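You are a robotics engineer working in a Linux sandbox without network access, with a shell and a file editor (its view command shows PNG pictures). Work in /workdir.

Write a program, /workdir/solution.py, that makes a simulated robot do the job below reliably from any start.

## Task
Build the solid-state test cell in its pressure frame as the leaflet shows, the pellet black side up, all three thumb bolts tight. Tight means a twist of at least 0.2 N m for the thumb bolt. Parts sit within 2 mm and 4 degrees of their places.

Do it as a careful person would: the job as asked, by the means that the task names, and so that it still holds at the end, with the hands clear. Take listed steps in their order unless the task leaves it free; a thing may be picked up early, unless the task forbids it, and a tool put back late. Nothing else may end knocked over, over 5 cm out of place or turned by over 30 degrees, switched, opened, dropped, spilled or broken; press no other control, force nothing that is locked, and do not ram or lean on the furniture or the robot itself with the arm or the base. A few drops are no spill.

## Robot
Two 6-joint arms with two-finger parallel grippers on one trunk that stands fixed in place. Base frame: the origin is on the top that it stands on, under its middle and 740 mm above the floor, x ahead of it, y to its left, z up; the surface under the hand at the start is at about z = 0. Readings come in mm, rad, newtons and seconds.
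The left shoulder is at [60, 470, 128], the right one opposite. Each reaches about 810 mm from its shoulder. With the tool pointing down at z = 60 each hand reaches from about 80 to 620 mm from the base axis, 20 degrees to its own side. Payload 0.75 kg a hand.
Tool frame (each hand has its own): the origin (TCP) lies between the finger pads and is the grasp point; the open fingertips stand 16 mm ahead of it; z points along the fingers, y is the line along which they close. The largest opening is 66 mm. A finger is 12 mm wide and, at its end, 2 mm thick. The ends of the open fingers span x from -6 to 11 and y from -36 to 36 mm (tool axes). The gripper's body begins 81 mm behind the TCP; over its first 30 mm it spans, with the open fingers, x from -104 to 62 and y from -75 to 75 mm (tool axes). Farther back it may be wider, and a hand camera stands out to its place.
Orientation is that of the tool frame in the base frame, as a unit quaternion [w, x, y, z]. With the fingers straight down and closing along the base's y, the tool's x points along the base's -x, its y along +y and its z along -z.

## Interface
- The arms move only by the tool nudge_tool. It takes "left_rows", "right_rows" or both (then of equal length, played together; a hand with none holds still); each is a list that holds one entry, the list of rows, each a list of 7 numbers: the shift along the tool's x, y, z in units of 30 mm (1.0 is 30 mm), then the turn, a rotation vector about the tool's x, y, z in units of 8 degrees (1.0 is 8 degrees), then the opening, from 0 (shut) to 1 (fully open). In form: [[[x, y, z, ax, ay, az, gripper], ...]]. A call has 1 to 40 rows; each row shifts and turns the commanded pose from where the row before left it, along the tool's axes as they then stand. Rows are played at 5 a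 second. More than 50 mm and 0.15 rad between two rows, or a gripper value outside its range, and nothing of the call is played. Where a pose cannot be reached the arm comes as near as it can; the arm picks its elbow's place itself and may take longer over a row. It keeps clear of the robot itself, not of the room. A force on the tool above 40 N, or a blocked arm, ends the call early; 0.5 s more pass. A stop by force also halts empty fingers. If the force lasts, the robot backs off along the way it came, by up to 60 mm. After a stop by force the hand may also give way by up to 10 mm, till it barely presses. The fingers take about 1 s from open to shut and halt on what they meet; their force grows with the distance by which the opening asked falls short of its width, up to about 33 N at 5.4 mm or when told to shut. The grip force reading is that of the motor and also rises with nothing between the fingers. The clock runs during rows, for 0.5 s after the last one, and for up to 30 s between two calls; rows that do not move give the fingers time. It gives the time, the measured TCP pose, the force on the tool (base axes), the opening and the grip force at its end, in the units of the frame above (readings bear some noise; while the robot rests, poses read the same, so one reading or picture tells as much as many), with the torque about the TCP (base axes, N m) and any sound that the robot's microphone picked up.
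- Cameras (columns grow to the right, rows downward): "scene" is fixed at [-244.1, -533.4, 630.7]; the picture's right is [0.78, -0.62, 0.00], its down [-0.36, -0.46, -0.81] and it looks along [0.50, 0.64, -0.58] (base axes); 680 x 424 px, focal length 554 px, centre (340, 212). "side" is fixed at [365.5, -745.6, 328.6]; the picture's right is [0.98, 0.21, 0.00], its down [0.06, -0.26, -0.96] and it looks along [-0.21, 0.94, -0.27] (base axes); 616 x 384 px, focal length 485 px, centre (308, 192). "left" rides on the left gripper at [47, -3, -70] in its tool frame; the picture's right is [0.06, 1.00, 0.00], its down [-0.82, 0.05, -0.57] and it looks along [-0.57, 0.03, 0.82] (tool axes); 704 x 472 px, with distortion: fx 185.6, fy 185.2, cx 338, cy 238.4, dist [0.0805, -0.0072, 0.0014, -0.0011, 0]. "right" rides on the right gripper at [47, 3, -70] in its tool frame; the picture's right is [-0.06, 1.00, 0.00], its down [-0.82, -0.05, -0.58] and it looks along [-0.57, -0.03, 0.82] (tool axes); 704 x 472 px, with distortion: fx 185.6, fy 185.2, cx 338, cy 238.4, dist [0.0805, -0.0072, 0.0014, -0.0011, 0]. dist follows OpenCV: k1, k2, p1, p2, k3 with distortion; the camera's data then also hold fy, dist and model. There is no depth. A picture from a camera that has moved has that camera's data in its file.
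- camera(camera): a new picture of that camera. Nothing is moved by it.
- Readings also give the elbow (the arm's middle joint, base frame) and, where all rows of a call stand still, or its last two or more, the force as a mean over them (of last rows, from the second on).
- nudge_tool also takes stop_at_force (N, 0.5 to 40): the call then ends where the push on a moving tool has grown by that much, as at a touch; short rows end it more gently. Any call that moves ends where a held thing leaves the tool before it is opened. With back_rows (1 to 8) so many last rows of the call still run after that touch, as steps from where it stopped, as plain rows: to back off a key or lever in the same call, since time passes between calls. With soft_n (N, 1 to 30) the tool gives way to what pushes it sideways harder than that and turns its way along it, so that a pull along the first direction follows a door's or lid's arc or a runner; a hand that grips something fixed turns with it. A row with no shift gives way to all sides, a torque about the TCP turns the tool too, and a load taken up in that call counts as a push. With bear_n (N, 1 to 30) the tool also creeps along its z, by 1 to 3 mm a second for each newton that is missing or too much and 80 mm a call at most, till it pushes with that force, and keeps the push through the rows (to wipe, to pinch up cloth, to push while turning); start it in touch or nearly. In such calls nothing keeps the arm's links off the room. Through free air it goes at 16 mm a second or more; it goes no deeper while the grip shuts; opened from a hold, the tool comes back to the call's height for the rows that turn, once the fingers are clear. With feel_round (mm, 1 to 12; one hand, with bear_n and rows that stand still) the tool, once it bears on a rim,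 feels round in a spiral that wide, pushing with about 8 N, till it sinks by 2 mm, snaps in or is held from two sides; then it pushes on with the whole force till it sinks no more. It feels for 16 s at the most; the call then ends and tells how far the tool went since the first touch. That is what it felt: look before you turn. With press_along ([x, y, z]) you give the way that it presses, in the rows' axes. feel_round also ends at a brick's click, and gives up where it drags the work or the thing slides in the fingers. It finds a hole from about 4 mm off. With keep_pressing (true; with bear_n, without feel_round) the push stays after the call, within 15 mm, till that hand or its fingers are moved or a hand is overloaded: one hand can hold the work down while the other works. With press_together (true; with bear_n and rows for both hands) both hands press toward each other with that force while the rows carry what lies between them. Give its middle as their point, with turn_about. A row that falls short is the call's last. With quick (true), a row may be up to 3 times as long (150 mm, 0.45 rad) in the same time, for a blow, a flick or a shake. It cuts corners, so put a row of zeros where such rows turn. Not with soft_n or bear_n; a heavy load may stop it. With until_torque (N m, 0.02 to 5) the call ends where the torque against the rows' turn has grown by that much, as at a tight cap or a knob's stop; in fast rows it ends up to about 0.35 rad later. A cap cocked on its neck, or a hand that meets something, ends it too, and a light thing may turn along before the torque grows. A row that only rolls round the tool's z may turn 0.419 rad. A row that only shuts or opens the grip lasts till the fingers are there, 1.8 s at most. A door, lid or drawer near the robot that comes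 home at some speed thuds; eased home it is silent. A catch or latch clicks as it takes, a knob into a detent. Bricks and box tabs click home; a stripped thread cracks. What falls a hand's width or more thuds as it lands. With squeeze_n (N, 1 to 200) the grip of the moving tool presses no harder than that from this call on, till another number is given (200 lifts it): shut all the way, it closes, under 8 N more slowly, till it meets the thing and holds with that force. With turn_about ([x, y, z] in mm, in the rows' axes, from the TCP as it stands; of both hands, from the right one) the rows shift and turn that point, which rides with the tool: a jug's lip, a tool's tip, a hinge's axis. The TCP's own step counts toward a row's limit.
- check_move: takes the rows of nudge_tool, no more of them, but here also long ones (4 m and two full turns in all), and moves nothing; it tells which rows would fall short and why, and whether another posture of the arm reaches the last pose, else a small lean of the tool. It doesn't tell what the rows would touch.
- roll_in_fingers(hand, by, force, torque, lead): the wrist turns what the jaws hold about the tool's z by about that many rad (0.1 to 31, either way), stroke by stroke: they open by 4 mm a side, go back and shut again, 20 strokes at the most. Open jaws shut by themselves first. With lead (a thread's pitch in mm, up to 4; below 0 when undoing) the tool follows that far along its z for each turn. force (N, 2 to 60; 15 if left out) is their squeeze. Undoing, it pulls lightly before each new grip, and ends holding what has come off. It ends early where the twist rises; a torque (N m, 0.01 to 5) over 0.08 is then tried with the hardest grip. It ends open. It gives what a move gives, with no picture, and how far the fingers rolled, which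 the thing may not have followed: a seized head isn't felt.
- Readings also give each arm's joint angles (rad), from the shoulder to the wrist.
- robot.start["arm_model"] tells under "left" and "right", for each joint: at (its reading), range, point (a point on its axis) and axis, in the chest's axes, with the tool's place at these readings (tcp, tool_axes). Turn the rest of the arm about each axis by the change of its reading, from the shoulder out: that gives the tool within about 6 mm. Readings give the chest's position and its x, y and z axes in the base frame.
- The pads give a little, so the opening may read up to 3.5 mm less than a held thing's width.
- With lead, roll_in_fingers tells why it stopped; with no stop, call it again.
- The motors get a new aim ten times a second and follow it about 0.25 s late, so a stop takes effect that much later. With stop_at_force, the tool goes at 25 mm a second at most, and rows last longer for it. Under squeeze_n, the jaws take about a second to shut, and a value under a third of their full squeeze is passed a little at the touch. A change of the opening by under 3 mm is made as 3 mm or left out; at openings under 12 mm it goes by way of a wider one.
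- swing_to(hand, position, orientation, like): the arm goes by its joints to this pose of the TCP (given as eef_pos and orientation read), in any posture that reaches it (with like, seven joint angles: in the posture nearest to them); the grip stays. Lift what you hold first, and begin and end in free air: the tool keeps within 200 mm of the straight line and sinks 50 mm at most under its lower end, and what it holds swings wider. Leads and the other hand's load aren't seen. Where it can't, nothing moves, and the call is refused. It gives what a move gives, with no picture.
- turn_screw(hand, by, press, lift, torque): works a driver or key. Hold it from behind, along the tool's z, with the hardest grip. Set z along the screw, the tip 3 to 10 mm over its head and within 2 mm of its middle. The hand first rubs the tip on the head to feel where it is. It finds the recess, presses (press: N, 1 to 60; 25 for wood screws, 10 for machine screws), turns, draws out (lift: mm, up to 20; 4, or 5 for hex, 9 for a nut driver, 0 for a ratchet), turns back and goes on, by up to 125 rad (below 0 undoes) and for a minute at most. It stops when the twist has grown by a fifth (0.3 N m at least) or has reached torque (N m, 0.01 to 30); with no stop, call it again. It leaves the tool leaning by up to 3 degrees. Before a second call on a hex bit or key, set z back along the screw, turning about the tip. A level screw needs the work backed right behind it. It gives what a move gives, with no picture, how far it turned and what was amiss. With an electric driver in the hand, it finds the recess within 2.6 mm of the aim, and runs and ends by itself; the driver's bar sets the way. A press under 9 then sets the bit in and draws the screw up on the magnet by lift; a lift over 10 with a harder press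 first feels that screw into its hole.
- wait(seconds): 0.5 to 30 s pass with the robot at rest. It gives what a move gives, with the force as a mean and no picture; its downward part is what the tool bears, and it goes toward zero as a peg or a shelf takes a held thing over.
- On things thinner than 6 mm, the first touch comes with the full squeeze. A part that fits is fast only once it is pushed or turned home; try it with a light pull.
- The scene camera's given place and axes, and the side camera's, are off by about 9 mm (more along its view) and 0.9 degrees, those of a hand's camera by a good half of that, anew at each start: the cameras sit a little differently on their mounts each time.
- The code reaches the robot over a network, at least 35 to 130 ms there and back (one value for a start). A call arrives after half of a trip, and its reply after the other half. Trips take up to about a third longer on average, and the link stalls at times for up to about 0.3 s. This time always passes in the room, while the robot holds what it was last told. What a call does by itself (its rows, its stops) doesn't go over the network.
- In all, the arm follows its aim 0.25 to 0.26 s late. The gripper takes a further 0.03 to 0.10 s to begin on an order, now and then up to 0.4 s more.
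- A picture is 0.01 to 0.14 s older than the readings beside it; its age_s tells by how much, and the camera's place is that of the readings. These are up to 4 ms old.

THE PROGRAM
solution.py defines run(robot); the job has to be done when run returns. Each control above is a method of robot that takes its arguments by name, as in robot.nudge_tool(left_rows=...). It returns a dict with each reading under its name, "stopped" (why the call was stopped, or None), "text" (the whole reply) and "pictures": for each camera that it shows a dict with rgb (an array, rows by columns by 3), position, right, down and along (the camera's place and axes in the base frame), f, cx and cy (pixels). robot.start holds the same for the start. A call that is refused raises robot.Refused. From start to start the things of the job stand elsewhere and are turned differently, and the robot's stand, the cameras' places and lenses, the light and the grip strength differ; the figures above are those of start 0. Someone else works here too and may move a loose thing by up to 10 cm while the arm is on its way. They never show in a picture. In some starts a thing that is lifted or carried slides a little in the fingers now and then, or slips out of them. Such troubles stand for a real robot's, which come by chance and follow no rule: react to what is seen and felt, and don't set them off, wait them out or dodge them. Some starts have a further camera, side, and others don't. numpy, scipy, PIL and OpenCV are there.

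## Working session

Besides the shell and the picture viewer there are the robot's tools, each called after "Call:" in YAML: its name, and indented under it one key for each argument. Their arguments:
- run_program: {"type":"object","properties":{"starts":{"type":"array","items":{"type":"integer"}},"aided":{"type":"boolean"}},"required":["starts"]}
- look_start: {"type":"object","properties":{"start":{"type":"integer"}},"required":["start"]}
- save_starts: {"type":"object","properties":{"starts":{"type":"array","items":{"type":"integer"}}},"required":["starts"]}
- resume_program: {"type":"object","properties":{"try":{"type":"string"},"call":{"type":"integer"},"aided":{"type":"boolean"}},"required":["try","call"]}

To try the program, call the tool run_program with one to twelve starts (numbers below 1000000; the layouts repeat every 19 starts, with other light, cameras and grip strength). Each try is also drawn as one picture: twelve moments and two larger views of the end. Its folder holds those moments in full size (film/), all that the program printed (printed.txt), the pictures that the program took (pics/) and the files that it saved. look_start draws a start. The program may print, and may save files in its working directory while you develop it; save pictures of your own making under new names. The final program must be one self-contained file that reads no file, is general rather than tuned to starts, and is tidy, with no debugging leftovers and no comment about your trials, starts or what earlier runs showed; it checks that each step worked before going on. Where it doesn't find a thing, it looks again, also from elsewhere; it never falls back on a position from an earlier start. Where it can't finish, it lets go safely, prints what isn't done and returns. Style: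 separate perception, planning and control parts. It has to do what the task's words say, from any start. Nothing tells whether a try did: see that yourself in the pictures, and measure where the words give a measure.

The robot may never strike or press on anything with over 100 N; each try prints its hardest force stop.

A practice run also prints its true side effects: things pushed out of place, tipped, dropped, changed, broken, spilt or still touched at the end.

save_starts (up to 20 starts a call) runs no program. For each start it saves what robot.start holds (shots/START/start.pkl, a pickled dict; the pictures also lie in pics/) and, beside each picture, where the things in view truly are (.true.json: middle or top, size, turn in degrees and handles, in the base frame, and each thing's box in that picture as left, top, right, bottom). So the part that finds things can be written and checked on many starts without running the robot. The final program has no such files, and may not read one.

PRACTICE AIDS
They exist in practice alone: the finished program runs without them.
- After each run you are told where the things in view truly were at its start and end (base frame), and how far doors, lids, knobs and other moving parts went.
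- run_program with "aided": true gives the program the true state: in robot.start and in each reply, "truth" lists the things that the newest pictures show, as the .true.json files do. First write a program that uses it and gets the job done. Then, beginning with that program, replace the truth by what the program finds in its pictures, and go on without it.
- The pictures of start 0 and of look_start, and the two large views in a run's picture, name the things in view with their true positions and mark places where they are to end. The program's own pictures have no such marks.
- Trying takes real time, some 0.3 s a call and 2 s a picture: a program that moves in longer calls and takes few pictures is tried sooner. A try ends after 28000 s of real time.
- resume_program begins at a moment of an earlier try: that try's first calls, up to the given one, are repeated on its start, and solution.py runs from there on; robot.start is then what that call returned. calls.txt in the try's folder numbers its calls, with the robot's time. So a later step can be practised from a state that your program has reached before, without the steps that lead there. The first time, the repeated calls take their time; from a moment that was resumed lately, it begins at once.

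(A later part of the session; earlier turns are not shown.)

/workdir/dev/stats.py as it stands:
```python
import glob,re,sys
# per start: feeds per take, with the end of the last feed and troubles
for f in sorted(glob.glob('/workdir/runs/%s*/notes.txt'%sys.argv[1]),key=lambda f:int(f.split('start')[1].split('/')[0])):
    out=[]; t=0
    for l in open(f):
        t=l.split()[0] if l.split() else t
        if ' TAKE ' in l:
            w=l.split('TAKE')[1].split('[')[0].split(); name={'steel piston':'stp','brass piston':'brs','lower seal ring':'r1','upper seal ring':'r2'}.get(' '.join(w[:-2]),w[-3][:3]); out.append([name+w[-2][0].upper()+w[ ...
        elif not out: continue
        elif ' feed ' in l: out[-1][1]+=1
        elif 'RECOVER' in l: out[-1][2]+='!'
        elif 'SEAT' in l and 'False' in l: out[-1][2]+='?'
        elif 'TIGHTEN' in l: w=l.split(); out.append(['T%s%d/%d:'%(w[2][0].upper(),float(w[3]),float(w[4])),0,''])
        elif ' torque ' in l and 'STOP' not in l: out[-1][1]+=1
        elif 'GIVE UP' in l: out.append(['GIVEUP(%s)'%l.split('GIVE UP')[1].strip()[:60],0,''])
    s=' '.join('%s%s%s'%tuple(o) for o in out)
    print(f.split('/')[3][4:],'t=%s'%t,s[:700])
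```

Call:
run_program:
  starts: [57,58,59,60,62,64,68,69,70,72,74,75]

```text
start 57: the program ran to its end; ended at 1108 s after 963 calls; force stops 0; side effects: none; picture: runs/025_start57/film.png
truly, at the start (base frame, mm): pressure frame base middle [244.0, 105.0, 11.0], turned 1.0 degrees; white insulator cup middle [195.0, 322.0, 7.0], turned -180.0 degrees; steel piston middle [198.0, 261.0, 19.0], turned 146.0 degrees; seal ring middle [324.0, 256.0, 24.0], turned -91.0 degrees; cell body middle [-4.0, 295.0, 19.0], turned 170.0 degrees; steel jacket middle [136.0, -28.0, 12.0], turned 67.0 degrees; cell pellet middle [325.0, 300.0, 25.0], turned -91.0 degrees; seal ring middle [323.0, 210.0, 24.0], turned -91.0 degrees; brass piston middle [318.0, 545.0, 12.0], turned -144.0 degrees; black insulator cap middle [391.0, -222.0, 7.0], turned -67.0 degrees; pressure plate middle [111.0, -152.0, 14.0], turned -51.0 degrees; spacer sleeve middle [252.0, -25.0, 54.0], turned -87.0 degrees; spacer sleeve middle [255.0, -77.0, 54.0], turned -87.0 degrees; spacer sleeve middle [258.0, -129.0, 54.0], turned -87.0 degrees; thumb bolt middle [299.0, -23.0, 63.0], turned -87.0 degrees; thumb bolt middle [304.0, -76.0, 63.0], turned -87.0 degrees
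truly, at the end (base frame, mm): pressure frame base middle [244.0, 105.0, 11.0], turned 1.0 degrees; white insulator cup middle [243.0, 105.0, 24.0], turned -146.0 degrees; steel piston middle [243.0, 104.0, 46.0], turned 127.0 degrees; seal ring middle [204.0, 119.0, 23.0], turned -123.0 degrees; cell body middle [-4.0, 295.0, 19.0], turned 170.0 degrees; steel jacket middle [136.0, -28.0, 12.0], turned 67.0 degrees; cell pellet middle [324.0, 300.0, 25.0], turned -92.0 degrees; seal ring middle [242.0, 106.0, 63.0], turned -121.0 degrees; brass piston middle [318.0, 545.0, 12.0], turned -144.0 degrees; black insulator cap middle [391.0, -222.0, 7.0], turned -67.0 degrees; pressure plate middle [111.0, -152.0, 14.0], turned -51.0 degrees; spacer sleeve middle [252.0, -25.0, 54.0], turned -87.0 degrees; spacer sleeve middle [255.0, -77.0, 54.0], turned -87.0 degrees; spacer sleeve middle [258.0, -129.0, 54.0], turned -87.0 degrees; thumb bolt middle [299.0, -23.0, 63.0], turned -87.0 degrees; thumb bolt middle [304.0, -76.0, 63.0], turned -87.0 degrees
trouble: the steel piston is not where it was
trouble: the lower seal ring has left the fingers
trouble: the left arm was stopped: stopped (left hand): the held thing left the tool; the commanded pose is now the measured one
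trouble: the left arm was stopped: stopped (left hand): the held thing left the tool; the commanded pose is now the measured one
trouble: the lower seal ring is not where it was
trouble: the lower seal ring has left the fingers
trouble: the left arm was stopped: stopped (left hand): the held thing left the tool; the commanded pose is now the measured one
trouble: the left arm was stopped: stopped (left hand): the held thing left the tool; the commanded pose is now the measured one
trouble: the lower seal ring is not where it was
Stopped because the lower seal ring is not where it was. Not done: fit the lower seal ring, fit the cell body, fit the steel jacket, fit the pellet, fit the upper seal ring, fit the brass piston, fit the black cap, fit the spacer sleeve, fit the spacer sleeve, fit the spacer sleeve, fit the pressure plate, fit the thumb bolt, fit the thumb bolt, fit the thumb bolt, tighten a thumb bolt, tighten a thumb bolt, tighten a thumb bolt.

start 58: the program ran to its end; ended at 904 s after 714 calls; force stops 0; side effects: none; picture: runs/025_start58/film.png
truly, at the start (base frame, mm): pressure frame base middle [186.0, -66.0, 11.0], turned -82.0 degrees; white insulator cup middle [189.0, 56.0, 7.0], turned 18.0 degrees; steel piston middle [480.0, 173.0, 19.0], turned 80.0 degrees; seal ring middle [289.0, 118.0, 24.0], turned -99.0 degrees; cell body middle [397.0, 232.0, 19.0], turned 17.0 degrees; steel jacket middle [26.0, 134.0, 12.0], turned 56.0 degrees; cell pellet middle [296.0, 162.0, 25.0], turned -99.0 degrees; seal ring middle [282.0, 73.0, 24.0], turned -99.0 degrees; brass piston middle [203.0, 141.0, 12.0], turned -153.0 degrees; black insulator cap middle [300.0, -133.0, 7.0], turned 128.0 degrees; pressure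 plate middle [4.0, -272.0, 14.0], turned -81.0 degrees; spacer sleeve middle [177.0, -283.0, 54.0], turned -68.0 degrees; spacer sleeve middle [197.0, -332.0, 54.0], turned -68.0 degrees; spacer sleeve middle [216.0, -380.0, 54.0], turned -68.0 degrees; thumb bolt middle [221.0, -267.0, 63.0], turned -68.0 degrees; thumb bolt middle [242.0, -315.0, 63.0], turned -68.0 degrees
truly, at the end (base frame, mm): pressure frame base middle [186.0, -66.0, 11.0], turned -82.0 degrees; white insulator cup middle [186.0, -66.0, 24.0], turned 82.0 degrees; steel piston middle [186.0, -66.0, 46.0], turned 18.0 degrees; seal ring middle [289.0, 118.0, 24.0], turned -99.0 degrees; cell body middle [186.0, -66.0, 62.0], turned 64.0 degrees; steel jacket middle [186.0, -65.0, 61.0], turned 116.0 degrees; cell pellet middle [185.0, -65.0, 68.0], turned 153.0 degrees; seal ring middle [185.0, -66.0, 41.0], turned -87.0 degrees; brass piston middle [203.0, 141.0, 12.0], turned -153.0 degrees; black insulator cap middle [300.0, -133.0, 7.0], turned 128.0 degrees; pressure plate middle [4.0, -272.0, 14.0], turned -81.0 degrees; spacer sleeve middle [177.0, -283.0, 54.0], turned -68.0 degrees; spacer sleeve middle [197.0, -332.0, 54.0], turned -68.0 degrees; spacer sleeve middle [216.0, -380.0, 54.0], turned -68.0 degrees; thumb bolt middle [221.0, -267.0, 63.0], turned -68.0 degrees; thumb bolt middle [242.0, -315.0, 63.0], turned -68.0 degrees
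trouble: the left arm was stopped: stopped in row 28 (left hand): the held thing left the tool; the commanded pose is now the measured one
trouble: the pellet is not where it was
trouble: the pellet is not where it was
trouble: the pellet is not where it was
trouble: the pellet is not where it was
trouble: the pellet is not where it was
trouble: the pellet is not where it was
trouble: the pellet is not where it was
trouble: the pellet is not where it was
Stopped because the pellet is not where it was. Not done: fit the pellet, fit the upper seal ring, fit the brass piston, fit the black cap, fit the spacer sleeve, fit the spacer sleeve, fit the spacer sleeve, fit the pressure plate, fit the thumb bolt, fit the thumb bolt, fit the thumb bolt, tighten a thumb bolt, tighten a thumb bolt, tighten a thumb bolt.

start 59: the program ran to its end; ended at 1727 s after 1304 calls; force stops 0; side effects: none; picture: runs/025_start59/film.png
truly, at the start (base frame, mm): pressure frame base middle [210.0, 23.0, 11.0], turned -77.0 degrees; white insulator cup middle [164.0, 289.0, 7.0], turned 29.0 degrees; steel piston middle [454.0, 232.0, 19.0], turned 30.0 degrees; seal ring middle [300.0, 216.0, 24.0], turned -72.0 degrees; cell body middle [36.0, 155.0, 19.0], turned -61.0 degrees; steel jacket middle [373.0, 9.0, 12.0], turned 177.0 degrees; cell pellet middle [286.0, 257.0, 25.0], turned -72.0 degrees; seal ring middle [315.0, 172.0, 24.0], turned -72.0 degrees; brass piston middle [271.0, -115.0, 12.0], turned 139.0 degrees; black insulator cap middle [204.0, -120.0, 7.0], turned 102.0 degrees; pressure plate middle [9.0, -246.0, 14.0], turned 172.0 degrees; spacer sleeve middle [273.0, -213.0, 54.0], turned -78.0 degrees; spacer sleeve middle [283.0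, -263.0, 54.0], turned -78.0 degrees; spacer sleeve middle [293.0, -314.0, 54.0], turned -78.0 degrees; thumb bolt middle [318.0, -204.0, 63.0], turned -78.0 degrees; thumb bolt middle [331.0, -255.0, 63.0], turned -78.0 degrees
truly, at the end (base frame, mm): pressure frame base middle [210.0, 23.0, 11.0], turned -77.0 degrees; white insulator cup middle [210.0, 23.0, 24.0], turned 0.0 degrees; steel piston middle [210.0, 23.0, 46.0], turned 45.0 degrees; seal ring middle [300.0, 216.0, 24.0], turned -72.0 degrees; cell body middle [210.0, 23.0, 61.0], turned -88.0 degrees; steel jacket middle [211.0, 23.0, 60.0], turned 164.0 degrees; cell pellet middle [211.0, 22.0, 68.0], turned -111.0 degrees; seal ring middle [210.0, 23.0, 41.0], turned -100.0 degrees; brass piston middle [211.0, 23.0, 83.0], turned 138.0 degrees; black insulator cap middle [211.0, 23.0, 98.0], turned 130.0 degrees; pressure plate middle [207.0, 12.0, 115.0], turned 162.0 degrees; spacer sleeve middle [254.0, 33.0, 61.0], turned -78.0 degrees; spacer sleeve middle [197.0, -19.0, 61.0], turned 1.0 degrees; spacer sleeve middle [180.0, 57.0, 61.0], turned 12.0 degrees; thumb bolt middle [197.0, -20.0, 69.0], turned 70.0 degrees; thumb bolt middle [254.0, 33.0, 69.0], turned 59.0 degrees
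trouble: the spacer sleeve won't go in

start 60: the program ran to its end; ended at 2021 s after 1572 calls; force stops 0; side effects: none; picture: runs/025_start60/film.png
truly, at the start (base frame, mm): pressure frame base middle [225.0, 6.0, 11.0], turned 49.0 degrees; white insulator cup middle [320.0, 415.0, 7.0], turned -26.0 degrees; steel piston middle [211.0, 314.0, 19.0], turned -75.0 degrees; seal ring middle [363.0, 198.0, 24.0], turned -99.0 degrees; cell body middle [195.0, 160.0, 19.0], turned 62.0 degrees; steel jacket middle [362.0, 51.0, 12.0], turned -13.0 degrees; cell pellet middle [370.0, 242.0, 25.0], turned -99.0 degrees; seal ring middle [355.0, 153.0, 24.0], turned -99.0 degrees; brass piston middle [526.0, 305.0, 12.0], turned 107.0 degrees; black insulator cap middle [358.0, -66.0, 7.0], turned -93.0 degrees; pressure plate middle [69.0, -268.0, 14.0], turned 82.0 degrees; spacer sleeve middle [272.0, -136.0, 54.0], turned -113.0 degrees; spacer sleeve middle [252.0, -184.0, 54.0], turned -113.0 degrees; spacer sleeve middle [231.0, -232.0, 54.0], turned -113.0 degrees; thumb bolt middle [315.0, -155.0, 63.0], turned -113.0 degrees; thumb bolt middle [296.0, -204.0, 63.0], turned -113.0 degrees
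truly, at the end (base frame, mm): pressure frame base middle [224.0, 6.0, 11.0], turned 50.0 degrees; white insulator cup middle [224.0, 6.0, 24.0], turned -74.0 degrees; steel piston middle [223.0, 6.0, 46.0], turned -119.0 degrees; seal ring middle [223.0, 5.0, 41.0], turned -164.0 degrees; cell body middle [223.0, 6.0, 61.0], turned 75.0 degrees; steel jacket middle [223.0, 6.0, 60.0], turned -27.0 degrees; cell pellet middle [223.0, 6.0, 68.0], turned -145.0 degrees; seal ring middle [223.0, 6.0, 80.0], turned -130.0 degrees; brass piston middle [223.0, 6.0, 83.0], turned -27.0 degrees; black insulator cap middle [224.0, 6.0, 98.0], turned -72.0 degrees; pressure plate middle [222.0, -5.0, 115.0], turned 169.0 degrees; spacer sleeve middle [216.0, -38.0, 61.0], turned -28.0 degrees; spacer sleeve middle [267.0, 21.0, 61.0], turned -177.0 degrees; spacer sleeve middle [190.0, 35.0, 61.0], turned 8.0 degrees; thumb bolt middle [216.0, -38.0, 69.0], turned 37.0 degrees; thumb bolt middle [267.0, 21.0, 69.0], turned 7.0 degrees
trouble: the lower seal ring has left the fingers
trouble: the left arm was stopped: stopped (left hand): the held thing left the tool; the commanded pose is now the measured one
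trouble: the right arm was stopped: stopped (right hand): the held thing left the tool; the commanded pose is now the measured one
trouble: the cell body won't go in
trouble: the upper seal ring is not where it was

start 62: the program ran to its end; ended at 874 s after 725 calls; force stops 0; side effects: none; picture: runs/025_start62/film.png
truly, at the start (base frame, mm): pressure frame base middle [272.0, -32.0, 11.0], turned 102.0 degrees; white insulator cup middle [465.0, 249.0, 7.0], turned 84.0 degrees; steel piston middle [276.0, 159.0, 19.0], turned 139.0 degrees; seal ring middle [362.0, 171.0, 24.0], turned -98.0 degrees; cell body middle [88.0, -14.0, 19.0], turned 101.0 degrees; steel jacket middle [416.0, -26.0, 12.0], turned 80.0 degrees; cell pellet middle [368.0, 214.0, 25.0], turned -98.0 degrees; seal ring middle [356.0, 125.0, 24.0], turned -98.0 degrees; brass piston middle [360.0, 350.0, 12.0], turned 35.0 degrees; black insulator cap middle [195.0, -163.0, 7.0], turned -104.0 degrees; pressure plate middle [220.0, -365.0, 14.0], turned 133.0 degrees; spacer sleeve middle [352.0, -193.0, 54.0], turned -69.0 degrees; spacer sleeve middle [371.0, -242.0, 54.0], turned -69.0 degrees; spacer sleeve middle [389.0, -291.0, 54.0], turned -69.0 degrees; thumb bolt middle [396.0, -177.0, 63.0], turned -69.0 degrees; thumb bolt middle [417.0, -226.0, 63.0], turned -69.0 degrees
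truly, at the end (base frame, mm): pressure frame base middle [272.0, -32.0, 11.0], turned 102.0 degrees; white insulator cup middle [272.0, -32.0, 24.0], turned 23.0 degrees; steel piston middle [273.0, -32.0, 46.0], turned 136.0 degrees; seal ring middle [363.0, 170.0, 24.0], turned -98.0 degrees; cell body middle [273.0, -32.0, 62.0], turned -6.0 degrees; steel jacket middle [273.0, -32.0, 61.0], turned 80.0 degrees; seal ring middle [273.0, -32.0, 41.0], turned -116.0 degrees; brass piston middle [360.0, 350.0, 12.0], turned 35.0 degrees; black insulator cap middle [195.0, -163.0, 7.0], turned -104.0 degrees; pressure plate middle [220.0, -365.0, 14.0], turned 133.0 degrees; spacer sleeve middle [352.0, -193.0, 54.0], turned -69.0 degrees; spacer sleeve middle [371.0, -242.0, 54.0], turned -69.0 degrees; spacer sleeve middle [389.0, -291.0, 54.0], turned -69.0 degrees; thumb bolt middle [396.0, -177.0, 63.0], turned -69.0 degrees; thumb bolt middle [417.0, -226.0, 63.0], turned -69.0 degrees; thumb bolt middle [435.0, -275.0, 63.0], turned -69.0 degrees
trouble: the left arm was stopped: stopped in row 4 (left hand): the held thing left the tool; the commanded pose is now the measured one
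trouble: the left arm was stopped: stopped in row 4 (left hand): the held thing left the tool; the commanded pose is now the measured one
trouble: the left arm was stopped: stopped in row 22 (left hand): the held thing left the tool; the commanded pose is now the measured one
trouble: the pellet is not where it was
trouble: the pellet is not where it was
trouble: the pellet is not where it was
trouble: the pellet is not where it was
trouble: the pellet is not where it was
trouble: the pellet is not where it was
Stopped because the pellet is not where it was. Not done: fit the pellet, fit the upper seal ring, fit the brass piston, fit the black cap, fit the spacer sleeve, fit the spacer sleeve, fit the spacer sleeve, fit the pressure plate, fit the thumb bolt, fit the thumb bolt, fit the thumb bolt, tighten a thumb bolt, tighten a thumb bolt, tighten a thumb bolt.

start 64: the program ran to its end; ended at 1697 s after 1281 calls; force stops 0; side effects: none; picture: runs/025_start64/film.png
truly, at the start (base frame, mm): pressure frame base middle [284.0, 17.0, 11.0], turned 18.0 degrees; white insulator cup middle [163.0, 204.0, 7.0], turned -90.0 degrees; steel piston middle [46.0, 234.0, 19.0], turned 22.0 degrees; seal ring middle [319.0, 189.0, 24.0], turned -96.0 degrees; cell body middle [233.0, 276.0, 19.0], turned -80.0 degrees; steel jacket middle [406.0, -18.0, 12.0], turned 135.0 degrees; cell pellet middle [324.0, 233.0, 25.0], turned -96.0 degrees; seal ring middle [315.0, 144.0, 24.0], turned -96.0 degrees; brass piston middle [433.0, 380.0, 12.0], turned 176.0 degrees; black insulator cap middle [183.0, -143.0, 7.0], turned -101.0 degrees; pressure plate middle [241.0, -295.0, 14.0], turned 20.0 degrees; spacer sleeve middle [385.0, -119.0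, 54.0], turned -92.0 degrees; spacer sleeve middle [383.0, -171.0, 54.0], turned -92.0 degrees; spacer sleeve middle [382.0, -223.0, 54.0], turned -92.0 degrees; thumb bolt middle [432.0, -121.0, 63.0], turned -92.0 degrees; thumb bolt middle [432.0, -174.0, 63.0], turned -92.0 degrees
truly, at the end (base frame, mm): pressure frame base middle [284.0, 17.0, 11.0], turned 18.0 degrees; white insulator cup middle [284.0, 17.0, 24.0], turned -73.0 degrees; steel piston middle [283.0, 17.0, 46.0], turned -5.0 degrees; seal ring middle [320.0, 189.0, 24.0], turned -96.0 degrees; cell body middle [283.0, 17.0, 61.0], turned -94.0 degrees; steel jacket middle [283.0, 17.0, 60.0], turned 135.0 degrees; cell pellet middle [283.0, 17.0, 68.0], turned -121.0 degrees; seal ring middle [283.0, 16.0, 41.0], turned -117.0 degrees; brass piston middle [284.0, 17.0, 83.0], turned 130.0 degrees; black insulator cap middle [284.0, 17.0, 98.0], turned -105.0 degrees; pressure plate middle [281.0, 27.0, 115.0], turned 18.0 degrees; spacer sleeve middle [328.0, 8.0, 61.0], turned -92.0 degrees; spacer sleeve middle [254.0, -17.0, 61.0], turned -47.0 degrees; spacer sleeve middle [270.0, 60.0, 61.0], turned -168.0 degrees; thumb bolt middle [254.0, -17.0, 69.0], turned -139.0 degrees; thumb bolt middle [328.0, 8.0, 69.0], turned 60.0 degrees
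trouble: the right arm was stopped: stopped in row 8 (right hand): the held thing left the tool; the commanded pose is now the measured one
trouble: the right arm was stopped: stopped in row 5 (right hand): the held thing left the tool; the commanded pose is now the measured one

start 68: the program ran to its end; ended at 1161 s after 731 calls; force stops 0; side effects: none; picture: runs/025_start68/film.png
truly, at the start (base frame, mm): pressure frame base middle [177.0, -76.0, 11.0], turned -170.0 degrees; white insulator cup middle [46.0, 242.0, 7.0], turned 150.0 degrees; steel piston middle [330.0, 239.0, 19.0], turned 158.0 degrees; seal ring middle [200.0, 114.0, 24.0], turned -90.0 degrees; cell body middle [229.0, 313.0, 19.0], turned -124.0 degrees; steel jacket middle [-66.0, 168.0, 12.0], turned 12.0 degrees; cell pellet middle [200.0, 158.0, 25.0], turned -90.0 degrees; seal ring middle [200.0, 68.0, 24.0], turned -90.0 degrees; brass piston middle [104.0, 138.0, 12.0], turned 173.0 degrees; black insulator cap middle [87.0, 44.0, 7.0], turned 110.0 degrees; pressure plate middle [-37.0, -327.0, 14.0], turned 175.0 degrees; spacer sleeve middle [161.0, -227.0, 54.0], turned -112.0 degrees; spacer sleeve middle [141.0, -275.0, 54.0], turned -112.0 degrees; spacer sleeve middle [122.0, -323.0, 54.0], turned -112.0 degrees; thumb bolt middle [204.0, -245.0, 63.0], turned -112.0 degrees; thumb bolt middle [186.0, -295.0, 63.0], turned -112.0 degrees
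truly, at the end (base frame, mm): pressure frame base middle [177.0, -76.0, 11.0], turned -170.0 degrees; white insulator cup middle [177.0, -76.0, 24.0], turned -150.0 degrees; steel piston middle [177.0, -76.0, 46.0], turned -171.0 degrees; seal ring middle [200.0, 114.0, 24.0], turned -90.0 degrees; cell body middle [177.0, -76.0, 61.0], turned -81.0 degrees; steel jacket middle [177.0, -76.0, 60.0], turned 138.0 degrees; seal ring middle [177.0, -76.0, 41.0], turned -149.0 degrees; brass piston middle [177.0, -76.0, 83.0], turned -156.0 degrees; black insulator cap middle [177.0, -76.0, 98.0], turned 125.0 degrees; pressure plate middle [-37.0, -327.0, 14.0], turned 175.0 degrees; spacer sleeve middle [135.0, -60.0, 61.0], turned 129.0 degrees; spacer sleeve middle [211.0, -47.0, 61.0], turned -173.0 degrees; spacer sleeve middle [185.0, -120.0, 61.0], turned -142.0 degrees; thumb bolt middle [204.0, -245.0, 63.0], turned -112.0 degrees; thumb bolt middle [186.0, -295.0, 63.0], turned -112.0 degrees; thumb bolt middle [167.0, -343.0, 63.0], turned -112.0 degrees
trouble: the cell body is not where it was
trouble: the left arm was stopped: stopped in row 6 (left hand): the held thing left the tool; the commanded pose is now the measured one
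trouble: no arm can bring the pressure plate to its place
trouble: no arm can bring the pressure plate to its place
trouble: no arm can bring the pressure plate to its place
trouble: no arm can bring the pressure plate to its place
trouble: no arm can bring the pressure plate to its place
trouble: no arm can bring the pressure plate to its place
trouble: no arm can bring the pressure plate to its place
trouble: no arm can bring the pressure plate to its place
trouble: no arm can bring the pressure plate to its place
Stopped because no arm can bring the pressure plate to its place. Not done: fit the pressure plate, fit the thumb bolt, fit the thumb bolt, fit the thumb bolt, tighten a thumb bolt, tighten a thumb bolt, tighten a thumb bolt.

start 69: the program ran to its end; ended at 1208 s after 926 calls; force stops 0; side effects: none; picture: runs/025_start69/film.png
truly, at the start (base frame, mm): pressure frame base middle [140.0, 78.0, 11.0], turned 23.0 degrees; white insulator cup middle [-18.0, 104.0, 7.0], turned 158.0 degrees; steel piston middle [94.0, -92.0, 19.0], turned 114.0 degrees; seal ring middle [276.0, 244.0, 24.0], turned -93.0 degrees; cell body middle [188.0, 426.0, 19.0], turned 0.0 degrees; steel jacket middle [221.0, -58.0, 12.0], turned 16.0 degrees; cell pellet middle [279.0, 288.0, 25.0], turned -93.0 degrees; seal ring middle [274.0, 198.0, 24.0], turned -93.0 degrees; brass piston middle [139.0, 333.0, 12.0], turned 53.0 degrees; black insulator cap middle [335.0, -318.0, 7.0], turned 1.0 degrees; pressure plate middle [176.0, -219.0, 14.0], turned 32.0 degrees; spacer sleeve middle [303.0, -43.0, 54.0], turned -89.0 degrees; spacer sleeve middle [305.0, -95.0, 54.0], turned -89.0 degrees; spacer sleeve middle [306.0, -147.0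, 54.0], turned -89.0 degrees; thumb bolt middle [350.0, -43.0, 63.0], turned -89.0 degrees; thumb bolt middle [353.0, -96.0, 63.0], turned -89.0 degrees
truly, at the end (base frame, mm): pressure frame base middle [140.0, 78.0, 11.0], turned 23.0 degrees; white insulator cup middle [140.0, 78.0, 24.0], turned -97.0 degrees; steel piston middle [140.0, 79.0, 46.0], turned 114.0 degrees; seal ring middle [132.0, 199.0, 2.0], turned -170.0 degrees; cell body middle [188.0, 426.0, 19.0], turned 0.0 degrees; steel jacket middle [221.0, -58.0, 12.0], turned 16.0 degrees; cell pellet middle [278.0, 288.0, 25.0], turned -94.0 degrees; seal ring middle [129.0, 79.0, 50.0], turned -124.0 degrees; brass piston middle [139.0, 333.0, 12.0], turned 53.0 degrees; black insulator cap middle [335.0, -318.0, 7.0], turned 1.0 degrees; pressure plate middle [176.0, -219.0, 14.0], turned 32.0 degrees; spacer sleeve middle [303.0, -43.0, 54.0], turned -89.0 degrees; spacer sleeve middle [305.0, -95.0, 54.0], turned -89.0 degrees; spacer sleeve middle [306.0, -147.0, 54.0], turned -89.0 degrees; thumb bolt middle [350.0, -43.0, 63.0], turned -89.0 degrees; thumb bolt middle [353.0, -96.0, 63.0], turned -89.0 degrees
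trouble: the lower seal ring has left the fingers
trouble: the lower seal ring is not where it was
trouble: the left arm was stopped: stopped (left hand): the held thing left the tool; the commanded pose is now the measured one
trouble: the lower seal ring has left the fingers
trouble: the left arm was stopped: stopped (left hand): the held thing left the tool; the commanded pose is now the measured one
trouble: the left arm was stopped: stopped (left hand): the held thing left the tool; the commanded pose is now the measured one
trouble: the lower seal ring is not where it was
trouble: the left arm was stopped: stopped in row 3 (left hand): the held thing left the tool; the commanded pose is now the measured one
Stopped because the left arm was stopped: stopped in row 3 (left hand): the held thing left the tool; the commanded pose is now the measured one. Not done: fit the lower seal ring, fit the cell body, fit the steel jacket, fit the pellet, fit the upper seal ring, fit the brass piston, fit the black cap, fit the spacer sleeve, fit the spacer sleeve, fit the spacer sleeve, fit the pressure plate, fit the thumb bolt, fit the thumb bolt, fit the thumb bolt, tighten a thumb bolt, tighten a thumb bolt, tighten a thumb bolt.

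start 70: the program ran to its end; ended at 1034 s after 824 calls; force stops 0; side effects: none; picture: runs/025_start70/film.png
truly, at the start (base frame, mm): pressure frame base middle [199.0, -55.0, 11.0], turned -5.0 degrees; white insulator cup middle [182.0, 82.0, 7.0], turned 103.0 degrees; steel piston middle [29.0, 151.0, 19.0], turned 45.0 degrees; seal ring middle [328.0, 121.0, 24.0], turned -94.0 degrees; cell body middle [210.0, 350.0, 19.0], turned -123.0 degrees; steel jacket middle [226.0, 205.0, 12.0], turned 130.0 degrees; cell pellet middle [331.0, 165.0, 25.0], turned -94.0 degrees; seal ring middle [326.0, 75.0, 24.0], turned -94.0 degrees; brass piston middle [200.0, 281.0, 12.0], turned -8.0 degrees; black insulator cap middle [81.0, 81.0, 7.0], turned -151.0 degrees; pressure plate middle [149.0, -204.0, 14.0], turned 100.0 degrees; spacer sleeve middle [304.0, -225.0, 54.0], turned -95.0 degrees; spacer sleeve middle [299.0, -277.0, 54.0], turned -95.0 degrees; spacer sleeve middle [295.0, -329.0, 54.0], turned -95.0 degrees; thumb bolt middle [350.0, -230.0, 63.0], turned -95.0 degrees; thumb bolt middle [348.0, -282.0, 63.0], turned -95.0 degrees
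truly, at the end (base frame, mm): pressure frame base middle [199.0, -55.0, 11.0], turned -5.0 degrees; white insulator cup middle [199.0, -56.0, 24.0], turned 163.0 degrees; steel piston middle [199.0, -57.0, 46.0], turned 94.0 degrees; seal ring middle [168.0, -53.0, 23.0], turned -124.0 degrees; cell body middle [210.0, 350.0, 19.0], turned -123.0 degrees; steel jacket middle [226.0, 205.0, 12.0], turned 130.0 degrees; cell pellet middle [332.0, 163.0, 25.0], turned -94.0 degrees; seal ring middle [188.0, -54.0, 50.0], turned 85.0 degrees; brass piston middle [200.0, 281.0, 12.0], turned -8.0 degrees; black insulator cap middle [81.0, 81.0, 7.0], turned -151.0 degrees; pressure plate middle [149.0, -204.0, 14.0], turned 100.0 degrees; spacer sleeve middle [304.0, -225.0, 54.0], turned -95.0 degrees; spacer sleeve middle [299.0, -277.0, 54.0], turned -95.0 degrees; spacer sleeve middle [295.0, -329.0, 54.0], turned -95.0 degrees; thumb bolt middle [350.0, -230.0, 63.0], turned -95.0 degrees; thumb bolt middle [348.0, -282.0, 63.0], turned -95.0 degrees
trouble: the lower seal ring has left the fingers
trouble: the left arm was stopped: stopped (left hand): the held thing left the tool; the commanded pose is now the measured one
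trouble: the left arm was stopped: stopped (left hand): the held thing left the tool; the commanded pose is now the measured one
trouble: the lower seal ring won't go in
trouble: the lower seal ring is not where it was
trouble: no arm can bring the lower seal ring to its place
trouble: no arm can bring the lower seal ring to its place
trouble: no arm can bring the lower seal ring to its place
trouble: no arm can bring the lower seal ring to its place
Stopped because no arm can bring the lower seal ring to its place. Not done: fit the lower seal ring, fit the cell body, fit the steel jacket, fit the pellet, fit the upper seal ring, fit the brass piston, fit the black cap, fit the spacer sleeve, fit the spacer sleeve, fit the spacer sleeve, fit the pressure plate, fit the thumb bolt, fit the thumb bolt, fit the thumb bolt, tighten a thumb bolt, tighten a thumb bolt, tighten a thumb bolt.

start 72: the program crashed; ended at 1130 s after 925 calls; force stops 0; side effects: tc bolt1 is still touched; picture: runs/025_start72/film.png
truly, at the start (base frame, mm): pressure frame base middle [233.0, 55.0, 11.0], turned -92.0 degrees; white insulator cup middle [90.0, 127.0, 7.0], turned 110.0 degrees; steel piston middle [-44.0, 178.0, 19.0], turned -55.0 degrees; seal ring middle [281.0, 216.0, 24.0], turned -100.0 degrees; cell body middle [143.0, 209.0, 19.0], turned 129.0 degrees; steel jacket middle [406.0, 243.0, 12.0], turned 83.0 degrees; cell pellet middle [289.0, 259.0, 25.0], turned -100.0 degrees; seal ring middle [273.0, 170.0, 24.0], turned -100.0 degrees; brass piston middle [166.0, 346.0, 12.0], turned 132.0 degrees; black insulator cap middle [161.0, -77.0, 7.0], turned 58.0 degrees; pressure plate middle [71.0, -237.0, 14.0], turned 52.0 degrees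; spacer sleeve middle [215.0, -211.0, 54.0], turned -72.0 degrees; spacer sleeve middle [231.0, -260.0, 54.0], turned -72.0 degrees; spacer sleeve middle [247.0, -310.0, 54.0], turned -72.0 degrees; thumb bolt middle [259.0, -197.0, 63.0], turned -72.0 degrees; thumb bolt middle [277.0, -247.0, 63.0], turned -72.0 degrees
truly, at the end (base frame, mm): pressure frame base middle [233.0, 54.0, 11.0], turned -92.0 degrees; white insulator cup middle [233.0, 55.0, 24.0], turned 55.0 degrees; steel piston middle [233.0, 55.0, 46.0], turned -12.0 degrees; seal ring middle [281.0, 216.0, 24.0], turned -100.0 degrees; cell body middle [233.0, 55.0, 61.0], turned 142.0 degrees; steel jacket middle [233.0, 56.0, 60.0], turned 52.0 degrees; cell pellet middle [233.0, 55.0, 68.0], turned -123.0 degrees; seal ring middle [233.0, 55.0, 41.0], turned -102.0 degrees; brass piston middle [233.0, 55.0, 83.0], turned 119.0 degrees; black insulator cap middle [233.0, 55.0, 98.0], turned 16.0 degrees; pressure plate middle [228.0, 64.0, 115.0], turned 28.0 degrees; spacer sleeve middle [209.0, 16.0, 61.0], turned -29.0 degrees; spacer sleeve middle [211.0, 94.0, 61.0], turned 89.0 degrees; spacer sleeve middle [278.0, 53.0, 61.0], turned -89.0 degrees; thumb bolt middle [278.0, 53.0, 74.0], turned -54.0 degrees; thumb bolt middle [220.0, 13.0, 201.0], turned -52.0 degrees
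e: the right arm was stopped: stopped in row 6 (right hand): the held thing left the tool; the commanded pose is now the measured one
trouble: a pose is out of the right arm's reach
Traceback (most recent call last):
  File "solution.py", line 2267, in run
    try: _run(robot); note('END')
         ~~~~^^^^^^^
  File "solution.py", line 2212, in run
    job.build()
    ~~~~~~~~~^^
  File "solution.py", line 2115, in build
    self.persist(self.fit, *self.to_fit[0])
    ~~~~~~~~~~~~^^^^^^^^^^^^^^^^^^^^^^^^^^^
  File "solution.py", line 2135, in persist
    self.recover(last)
    ~~~~~~~~~~~~^^^^^^
  File "solution.py", line 2224, in g
    b=before and before(*a,**k); r=f(*a,**k)
                                   ~^^^^^^^^
  File "solution.py", line 2174, in recover
    lost = self.free_hands()
  File "solution.py", line 2190, in free_hands
    self.fitter.put_back(arm)
    ~~~~~~~~~~~~~~~~~~~~^^^^^
  File "solution.py", line 2020, in put_back
    self.set_down(arm, place, *yaw_and_lean(hold.taken_at), RACK.height - place.p[2] if holder is RACK else 0.0)
    ~~~~~~~~~~~~~^^^^^^^^^^^^^^^^^^^^^^^^^^^^^^^^^^^^^^^^^^^^^^^^^^^^^^^^^^^^^^^^^^^^^^^^^^^^^^^^^^^^^^^^^^^^^^^
  File "solution.py", line 2006, in set_down
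    arm.travel(gripping(hold.kind, entry.p + UP * HOVER, yaw, lean))
    ~~~~~~~~~~^^^^^^^^^^^^^^^^^^^^^^^^^^^^^^^^^^^^^^^^^^^^^^^^^^^^^^
  File "solution.py", line 1546, in travel
    legs = self.planner.route(self.tool, goal, self.opening, self.hold)
  File "solution.py", line 1172, in route
    ends = [(tool, min(self.clearance(tool, opening, cloud, hold), 18.0) - 1.0) for tool in (start, goal)]
                       ~~~~~~~~~~~~~~^^^^^^^^^^^^^^^^^^^^^^^^^^^^
  File "solution.py", line 1155, in clearance
    least = min(finger_clearance(tool, opening, cloud), arm_clearance(self.kinematics, tool, cloud), tool.p[2] - 16)
                                                        ~~~~~~~~~~~~~^^^^^^^^^^^^^^^^^^^^^^^^^^^^^^
  File "solution.py", line 1081, in arm_clearance
    elbow, wrist, _, _ = kinematics.chain(kinematics.inverse(tool))
                         ~~~~~~~~~~~~~~~~^^^^^^^^^^^^^^^^^^^^^^^^^^
  File "solution.py", line 135, in chain
    plane = rot_z(a[0])
                  ~^^^
TypeError: 'NoneType' object is not subscriptable

start 74: the program ran to its end; ended at 2321 s after 2139 calls; force stops 0; side effects: tc bolt2 is still touched; picture: runs/025_start74/film.png
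truly, at the start (base frame, mm): pressure frame base middle [159.0, -12.0, 11.0], turned -71.0 degrees; white insulator cup middle [112.0, 173.0, 7.0], turned 66.0 degrees; steel piston middle [293.0, -1.0, 19.0], turned 160.0 degrees; seal ring middle [265.0, 234.0, 24.0], turned -81.0 degrees; cell body middle [92.0, 331.0, 19.0], turned -36.0 degrees; steel jacket middle [174.0, 131.0, 12.0], turned -1.0 degrees; cell pellet middle [258.0, 277.0, 25.0], turned -81.0 degrees; seal ring middle [272.0, 188.0, 24.0], turned -81.0 degrees; brass piston middle [287.0, 60.0, 12.0], turned 107.0 degrees; black insulator cap middle [319.0, -74.0, 7.0], turned -110.0 degrees; pressure plate middle [-27.0, -166.0, 14.0], turned -87.0 degrees; spacer sleeve middle [182.0, -165.0, 54.0], turned -73.0 degrees; spacer sleeve middle [198.0, -215.0, 54.0], turned -73.0 degrees; spacer sleeve middle [213.0, -264.0, 54.0], turned -73.0 degrees; thumb bolt middle [227.0, -152.0, 63.0], turned -73.0 degrees; thumb bolt middle [245.0, -202.0, 63.0], turned -73.0 degrees
truly, at the end (base frame, mm): pressure frame base middle [159.0, -12.0, 11.0], turned -71.0 degrees; white insulator cup middle [159.0, -12.0, 24.0], turned 73.0 degrees; steel piston middle [159.0, -12.0, 46.0], turned 73.0 degrees; seal ring middle [264.0, 235.0, 24.0], turned -81.0 degrees; cell body middle [159.0, -12.0, 61.0], turned 27.0 degrees; steel jacket middle [159.0, -12.0, 60.0], turned 72.0 degrees; cell pellet middle [159.0, -12.0, 68.0], turned -55.0 degrees; seal ring middle [159.0, -12.0, 41.0], turned 6.0 degrees; brass piston middle [159.0, -12.0, 83.0], turned -163.0 degrees; black insulator cap middle [160.0, -12.0, 98.0], turned 70.0 degrees; pressure plate middle [151.0, -5.0, 115.0], turned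 49.0 degrees; spacer sleeve middle [151.0, -56.0, 61.0], turned -12.0 degrees; spacer sleeve middle [126.0, 18.0, 61.0], turned 1.0 degrees; spacer sleeve middle [202.0, 3.0, 61.0], turned -59.0 degrees; thumb bolt middle [227.0, -150.0, 63.0], turned -74.0 degrees; thumb bolt middle [244.0, -202.0, 63.0], turned -63.0 degrees
trouble: the right hand is held back by something
trouble: the right hand is held back by something
trouble: the pressure plate is not where it was
trouble: the right hand is held back by something
trouble: the pressure plate is not where it was
trouble: the right hand is held back by something
trouble: the pressure plate is not where it was
trouble: the right hand is held back by something
trouble: the thumb bolt won't go in
trouble: the right hand is held back by something
trouble: the thumb bolt won't go in
trouble: the right hand is held back by something
trouble: the thumb bolt won't go in
trouble: the right hand is held back by something
trouble: the thumb bolt won't go in
trouble: the right hand is held back by something
trouble: the thumb bolt won't go in
Stopped because the right hand is held back by something. Not done: fit the thumb bolt, fit the thumb bolt, fit the thumb bolt, tighten a thumb bolt, tighten a thumb bolt, tighten a thumb bolt.

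start 75: the program ran to its end; ended at 1533 s after 1161 calls; force stops 0; side effects: tc cup is still touched; tc seal1 is still touched; picture: runs/025_start75/film.png
truly, at the start (base frame, mm): pressure frame base middle [289.0, -37.0, 11.0], turned -72.0 degrees; white insulator cup middle [311.0, 106.0, 7.0], turned 154.0 degrees; steel piston middle [186.0, 224.0, 19.0], turned 162.0 degrees; seal ring middle [415.0, 170.0, 24.0], turned -87.0 degrees; cell body middle [153.0, 14.0, 19.0], turned 52.0 degrees; steel jacket middle [415.0, 13.0, 12.0], turned 165.0 degrees; cell pellet middle [412.0, 214.0, 25.0], turned -87.0 degrees; seal ring middle [417.0, 124.0, 24.0], turned -87.0 degrees; brass piston middle [414.0, -90.0, 12.0], turned 146.0 degrees; black insulator cap middle [235.0, -265.0, 7.0], turned -159.0 degrees; pressure plate middle [124.0, -109.0, 14.0], turned 20.0 degrees; spacer sleeve middle [390.0, -207.0, 54.0], turned -89.0 degrees; spacer sleeve middle [391.0, -259.0, 54.0], turned -89.0 degrees; spacer sleeve middle [392.0, -311.0, 54.0], turned -89.0 degrees; thumb bolt middle [437.0, -207.0, 63.0], turned -89.0 degrees; thumb bolt middle [440.0, -260.0, 63.0], turned -89.0 degrees
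truly, at the end (base frame, mm): pressure frame base middle [289.0, -37.0, 11.0], turned -72.0 degrees; white insulator cup middle [289.0, -37.0, 24.0], turned 164.0 degrees; steel piston middle [289.0, -38.0, 46.0], turned 141.0 degrees; seal ring middle [289.0, -38.0, 41.0], turned -129.0 degrees; cell body middle [153.0, 14.0, 19.0], turned 52.0 degrees; steel jacket middle [415.0, 13.0, 12.0], turned 165.0 degrees; cell pellet middle [412.0, 216.0, 25.0], turned -87.0 degrees; seal ring middle [284.0, -13.0, 33.0], turned 153.0 degrees; brass piston middle [414.0, -90.0, 12.0], turned 146.0 degrees; black insulator cap middle [235.0, -265.0, 7.0], turned -159.0 degrees; pressure plate middle [124.0, -109.0, 14.0], turned 20.0 degrees; spacer sleeve middle [390.0, -207.0, 54.0], turned -89.0 degrees; spacer sleeve middle [391.0, -259.0, 54.0], turned -89.0 degrees; spacer sleeve middle [392.0, -311.0, 54.0], turned -89.0 degrees; thumb bolt middle [437.0, -207.0, 63.0], turned -89.0 degrees; thumb bolt middle [440.0, -260.0, 63.0], turned -89.0 degrees
trouble: the left arm was stopped: stopped in row 10 (left hand): the held thing left the tool; the commanded pose is now the measured one
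trouble: the lower seal ring has left the fingers
trouble: the lower seal ring has left the fingers
trouble: the lower seal ring is not where it was
trouble: the lower seal ring is not where it was
trouble: the left arm was stopped: stopped (left hand): the held thing left the tool; the commanded pose is now the measured one
trouble: the left arm was stopped: stopped (left hand): the held thing left the tool; the commanded pose is now the measured one
trouble: the lower seal ring has left the fingers
trouble: the right arm was stopped: stopped (right hand): the held thing left the tool; the commanded pose is now the measured one
trouble: the lower seal ring won't go in
trouble: the left arm was stopped: stopped (left hand): the held thing left the tool; the commanded pose is now the measured one
Stopped because the lower seal ring won't go in. Not done: fit the lower seal ring, fit the cell body, fit the steel jacket, fit the pellet, fit the upper seal ring, fit the brass piston, fit the black cap, fit the spacer sleeve, fit the spacer sleeve, fit the spacer sleeve, fit the pressure plate, fit the thumb bolt, fit the thumb bolt, fit the thumb bolt, tighten a thumb bolt, tighten a thumb bolt, tighten a thumb bolt.
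```

```bash
cd /workdir; python3 dev/stats.py 025; cat dev/trace.py
```

```text
start57 t=1107 cupL0:1 stpL0:0! stpL0:1 r1L0:0!? r1L12:0!? r1L0:0!? r1L20:0! r1L20:0 r1L8:0!? r1L-8:0!? r1L12:6!? r1L0:0 GIVEUP(the lower seal ring is not where it was)0
start58 t=904 cupR-4:1 stpL-8:1 r1R4:1 bodL-8:1 jacL40:0 jacL-8:1 pelL8:0! pelR0:0! pelR0:0! pelR0:0! pelR0:0! pelR0:0! pelR0:0! pelR0:0! pelR0:0 GIVEUP(the pellet is not where it was)0
start59 t=1726 cupL0:1 stpL0:1 r1L0:1 bodL35:0 bodL-8:1 jacL0:1 pelL0:1 r2L0:1 brsR0:1 capR0:1 sleR12:1 sleR0:13! sleR0:1 sleR0:1 plaR35:0 plaR0:1 bolR16:1 bolR12:1 bolR0:1 TR0/180:1 TL0/180:1 TL0/180:1
start60 t=2021 cupL0:1 stpL0:1 r1L0:0!? r1L0:1!? r1R0:1! bodL0:11! bodL0:4 jacL0:1 pelL0:1 r2L0:0! r2L-8:4 brsL0:1 capR0:1 sleR4:1 sleR0:1 sleR0:1 plaR-8:1 bolR12:1 bolR12:1 bolR0:1 TL0/180:1 TL0/180:1 TL0/180:1
start62 t=874 cupL0:1 stpL0:1 r1L0:1 bodR25:1 jacR0:1 pelL0:0! pelL0:0! pelL0:0! pelR0:0! pelR0:0! pelR0:0! pelR0:0! pelR0:0! pelL0:0 GIVEUP(the pellet is not where it was)0
start64 t=1697 cupL0:1 stpL-20:4 r1L0:1 bodL0:1 jacR0:1 pelL0:1 r2L0:2 brsL0:1 capR0:1 sleR-8:1 sleR0:1 sleR0:1 plaR0:0! plaR0:0! plaR0:1 bolR20:1 bolR0:3 bolR16:1 TL0/180:1 TL0/180:1 TL0/180:1
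start68 t=1161 cupL20:1 stpL-4:1 r1R4:1 bodL-4:0! bodL-4:1 jacL65:0! jacL63:0 jacL-4:1 pelL-4:1 r2L-4:1 brsL12:1 capL-20:1 sleR0:1 sleR-12:1 sleR0:1!!!!!!!! GIVEUP(no arm can bring the pressure plate to its place)0
start69 t=1207 cupL61:0 cupL-8:1 stpR-20:1 r1L-8:0!? r1L-8:0! r1L-8:0!? r1L-8:0!? r1L-16:0!? r1L-8:1!? r1L25:0 r1L-8:1?! r1L-8:0 GIVEUP(the left arm was stopped: stopped in row 3 (left hand): the )0
start70 t=1033 cupL-4:1 stpL35:0 stpL-4:1 r1L0:0!? r1L-8:0!? r1L0:0!? r1L-16:11! r1R25:0!!!! GIVEUP(no arm can bring the lower seal ring to its place)0
start72 t=1125 cupL-16:1 stpL58:0 stpL0:1 r1L0:1 bodL0:1 jacL0:1 pelL0:1 r2L0:1 brsL-4:1 capR4:1 sleR-20:1 sleR4:1 sleR0:1 plaR12:1 bolR25:1 bolR20:0! bolR20:1 bolR4:0!
start74 t=2320 cupL-16:1 stpR-8:1 r1L-16:1 bodL-16:1 jacL-16:1 pelL0:0 pelR12:1 r2L-16:1 brsR8:1 capR-8:1 sleR20:1 sleR0:1 sleR12:1 plaR58:0 plaR-8:0! plaR-8:0! plaR8:0! plaR-8:0! plaR-8:0! plaR-8:0! plaR8:0! plaR8:1 bolR-16:12!! bolR-16:12!! bolR-16:12!! bolR-16:12!! bolR-16:0 GIVEUP(the right hand is held back by something)11
start75 t=1533 cupL0:1 stpL0:0! stpL0:1 r1L0:0!? r1L0:0!? r1L8:0! r1L0:0! r1L0:0!? r1L0:0!? r1R20:0! r1R0:0!? r1L-16:11 GIVEUP(the lower seal ring won't go in)0


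import pickle,sys,traceback
LOG,MOVES=[],[]; NOTES=open('notes.txt','w'); JOB=[]
def fmt(x): return np.round(x,2).tolist() if isinstance(x,(np.ndarray,float)) else x
def note(*a): print('%4d'%JOB[0].arms[0].link.readings['time_s'],*map(fmt,a),flush=True,file=NOTES)
def hook(owner,name,after=None,before=None):
    f=owner[name] if isinstance(owner,dict) else getattr(owner,name)
    def g(*a,**k):
        b=before and before(*a,**k); r=f(*a,**k)
        if after: after(r,b,*a,**k)
        return r
    owner.__setitem__(name,g) if isinstance(owner,dict) else setattr(owner,name,g)
def logged_look(p,_,arm):
    w=JOB[0].world; fr=sys._getframe(2); tag=fr.f_code.co_name+'<'+fr.f_back.f_code.co_name
    LOG.append(dict(n=len(LOG)+1,tag=tag,side=arm.side,angles=p.angles,tool=(p.tool.p,p.tool.R),mount=(p.mount.p,p.mount.R),opening=p.opening,lens=(p.focal,p.centre,p.distortion),
        base=w.base and (w.base.p,w.base.R),things=[(t.kind.name,t.pose.p,t.pose.R,t.fitted is not None) for t in w.things],fixtures=[(v.p,v.R) for v in w.fixtures.values()],
        hold=arm.hold and (arm.hold.kind.name,arm.hold.pose.p,arm.hold.pose.R),t=arm.link.readings['time_s'],step=JOB[0].to_fit[0][0].name if JOB[0].to_fit else 'tighten'))
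G=globals(); N=lambda:'#%d'%len(LOG)
hook(Arm,'look',logged_look)
for n in('swing','play'): hook(Arm,n,lambda r,b,arm,aim,n=n,**k:MOVES.append((n,arm.side,b[0],arm.aimed,b[1],arm.angles,arm.link.readings['time_s'],arm.hold and arm.hold.kind.name,arm.bias.copy(),arm.reading('moment'),arm.reading('force'),arm.calibration.values.copy())),lambda arm,*a,**k:(arm.aimed,arm.angles))
hook(Arm,'check',None,lambda arm,r:r['stopped'] and note('STOP',r['stopped'][:170]))
hook(Link,'call',lambda r,b,link,name,**k:[note('SOUND',l) for l in r['text'].split('\n') if 'sound' in l.lower() or 'hear' in l.lower()])
hook(Scout,'take_stock',lambda r,b,s:note('stock',len(s.world.things),len(s.world.fixtures),[len(a.calibration.base_sightings) for a in s.arms]))
hook(Scout,'survey',lambda r,b,s:note('survey',s.world.base.p,s.world.base.yaw/DEG,[len(a.calibration.base_sightings) for a in s.arms],[fmt(a.calibration.values[:6]/DEG) for a in s.arms]))
hook(Scout,'find',lambda r,b,s,t:note('found',t.kind.name,t.pose.p,'from',b),lambda s,t:t.pose.p)
hook(G,'search',lambda r,b,p,shape,*a,**k:note('  search',round(shape.radius),shape.height,r.support,r.pose and r.pose.p))
hook(G,'see_loose',lambda r,b,p,t,pl,w,s,hd:note('  loose',N(),r.pose.p-pl.p,r.support,r.points,tint([p],r.pose.apply(LOOKS[t.kind.shape].probe)) if s>5 else ''))
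hook(G,'see_held',lambda r,b,p,h,w:note('  held',N(),p.tool.R.T@(p.tool@h.pose).change_to(r.pose)[:3],p.tool.R.T@(p.tool@h.pose).change_to(r.pose)[3:]/DEG,r.support,r.points,'z',r.pose.p[2]))
hook(G,'see_base',lambda r,b,p,w,*a:note('  base',N(),r and np.r_[w.base.change_to(r.pose if hasattr(r,'pose') else r)[:3],wrap(r.yaw-w.base.yaw)/DEG]))
hook(G,'see_fitted',lambda r,b,p,t,ex,w,*a,**k:note('  fitted',t[0].kind.name,w.base.local(r.pose.p),r.pose.tilt/DEG,r.support,r.points))
hook(Fitter,'take',lambda r,b,f,t:note('  hold',t.arm.hold.pose.p,t.arm.opening,t.arm.reading('finger_force')),lambda f,t:note('TAKE',t.thing.kind.name,t.arm.side,round(t.lean/DEG),t.thing.pose.p,'to',t.place.p))
def fed(r,b,f,arm,tool,depth):
    pt=arm.hold.pose.p; D=[np.r_[arm.calibration.tool(m[5]).apply(pt)-tool.apply(pt),m[10][2]] for m in MOVES[b:] if m[0]=='swing']
    note('  feed',round(depth,1),len(D),'end %.1f(%.1f,%.1f)%.0fN |'%(D[-1][2],D[-1][0],D[-1][1],D[-1][3]),' '.join('%.1f(%.1f,%.1f)%.0f'%(d[2],d[0],d[1],d[3]) for d in D))
hook(Arm,'feel_floor',lambda r,b,arm,*a:note('  floor',r,arm.reading('force')[2]))
hook(Fitter,'feed',fed,lambda *a:len(MOVES))
hook(G,'see_bolt_tip',lambda r,b,ps,bolt:note('  tip',N(),r.p-bolt.p))
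hook(Fitter,'drop_in',lambda r,b,f,arm:note('  drop_in',r,arm.opening))
hook(Fitter,'check_seat',lambda r,b,f,t,*a:note('SEAT',t.kind.name,r))
hook(G,'search_leaflet',lambda r,b,*a:note('  leaflet',r.support,r.pose and np.r_[r.pose.p[:2],r.pose.yaw/DEG]))
hook(Turner,'tighten',None,lambda t:note('TIGHTEN',t.arm.side,t.strokes.lean/DEG,(t.strokes.first-t.strokes.last)/DEG))
hook(Turner,'watch',lambda r,b,t:note('  bolt',N(),r))
hook(Arm,'turn',lambda r,b,arm,way,tq:note('  turn',r,round(wrap(yaw_and_lean(arm.tool)[0]-yaw_and_lean(way[-1])[0])/DEG),arm.reading('moment'),arm.miss(way[-1],HUB),arm.opening))
hook(Turner,'torque_up',lambda r,b,t:note('  torque',r,' '.join('%.1f:%.2f'%(wrap(yaw_and_lean(t.arm.calibration.tool(m[5]))[0]-t.strokes.first)/DEG,m[9][2]) for m in MOVES[b:] if m[0]=='swing')),lambda t:len(MOVES))
hook(Job,'recover',None,lambda j,t:note('RECOVER',t))
hook(Job,'give_up',None,lambda j,t:note('GIVE UP',t))
hook(Job,'__init__',lambda r,b,j,robot:JOB.append(j))
def print(*a,_p=print,**k):
    if 'file' in k or not str(a[0]).startswith(('fitted','tight')): _p(*a,**k)
_run=run
def run(robot):
    try: _run(robot); note('END')
    finally: pickle.dump((LOG,MOVES),open('log.pkl','wb'))
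```

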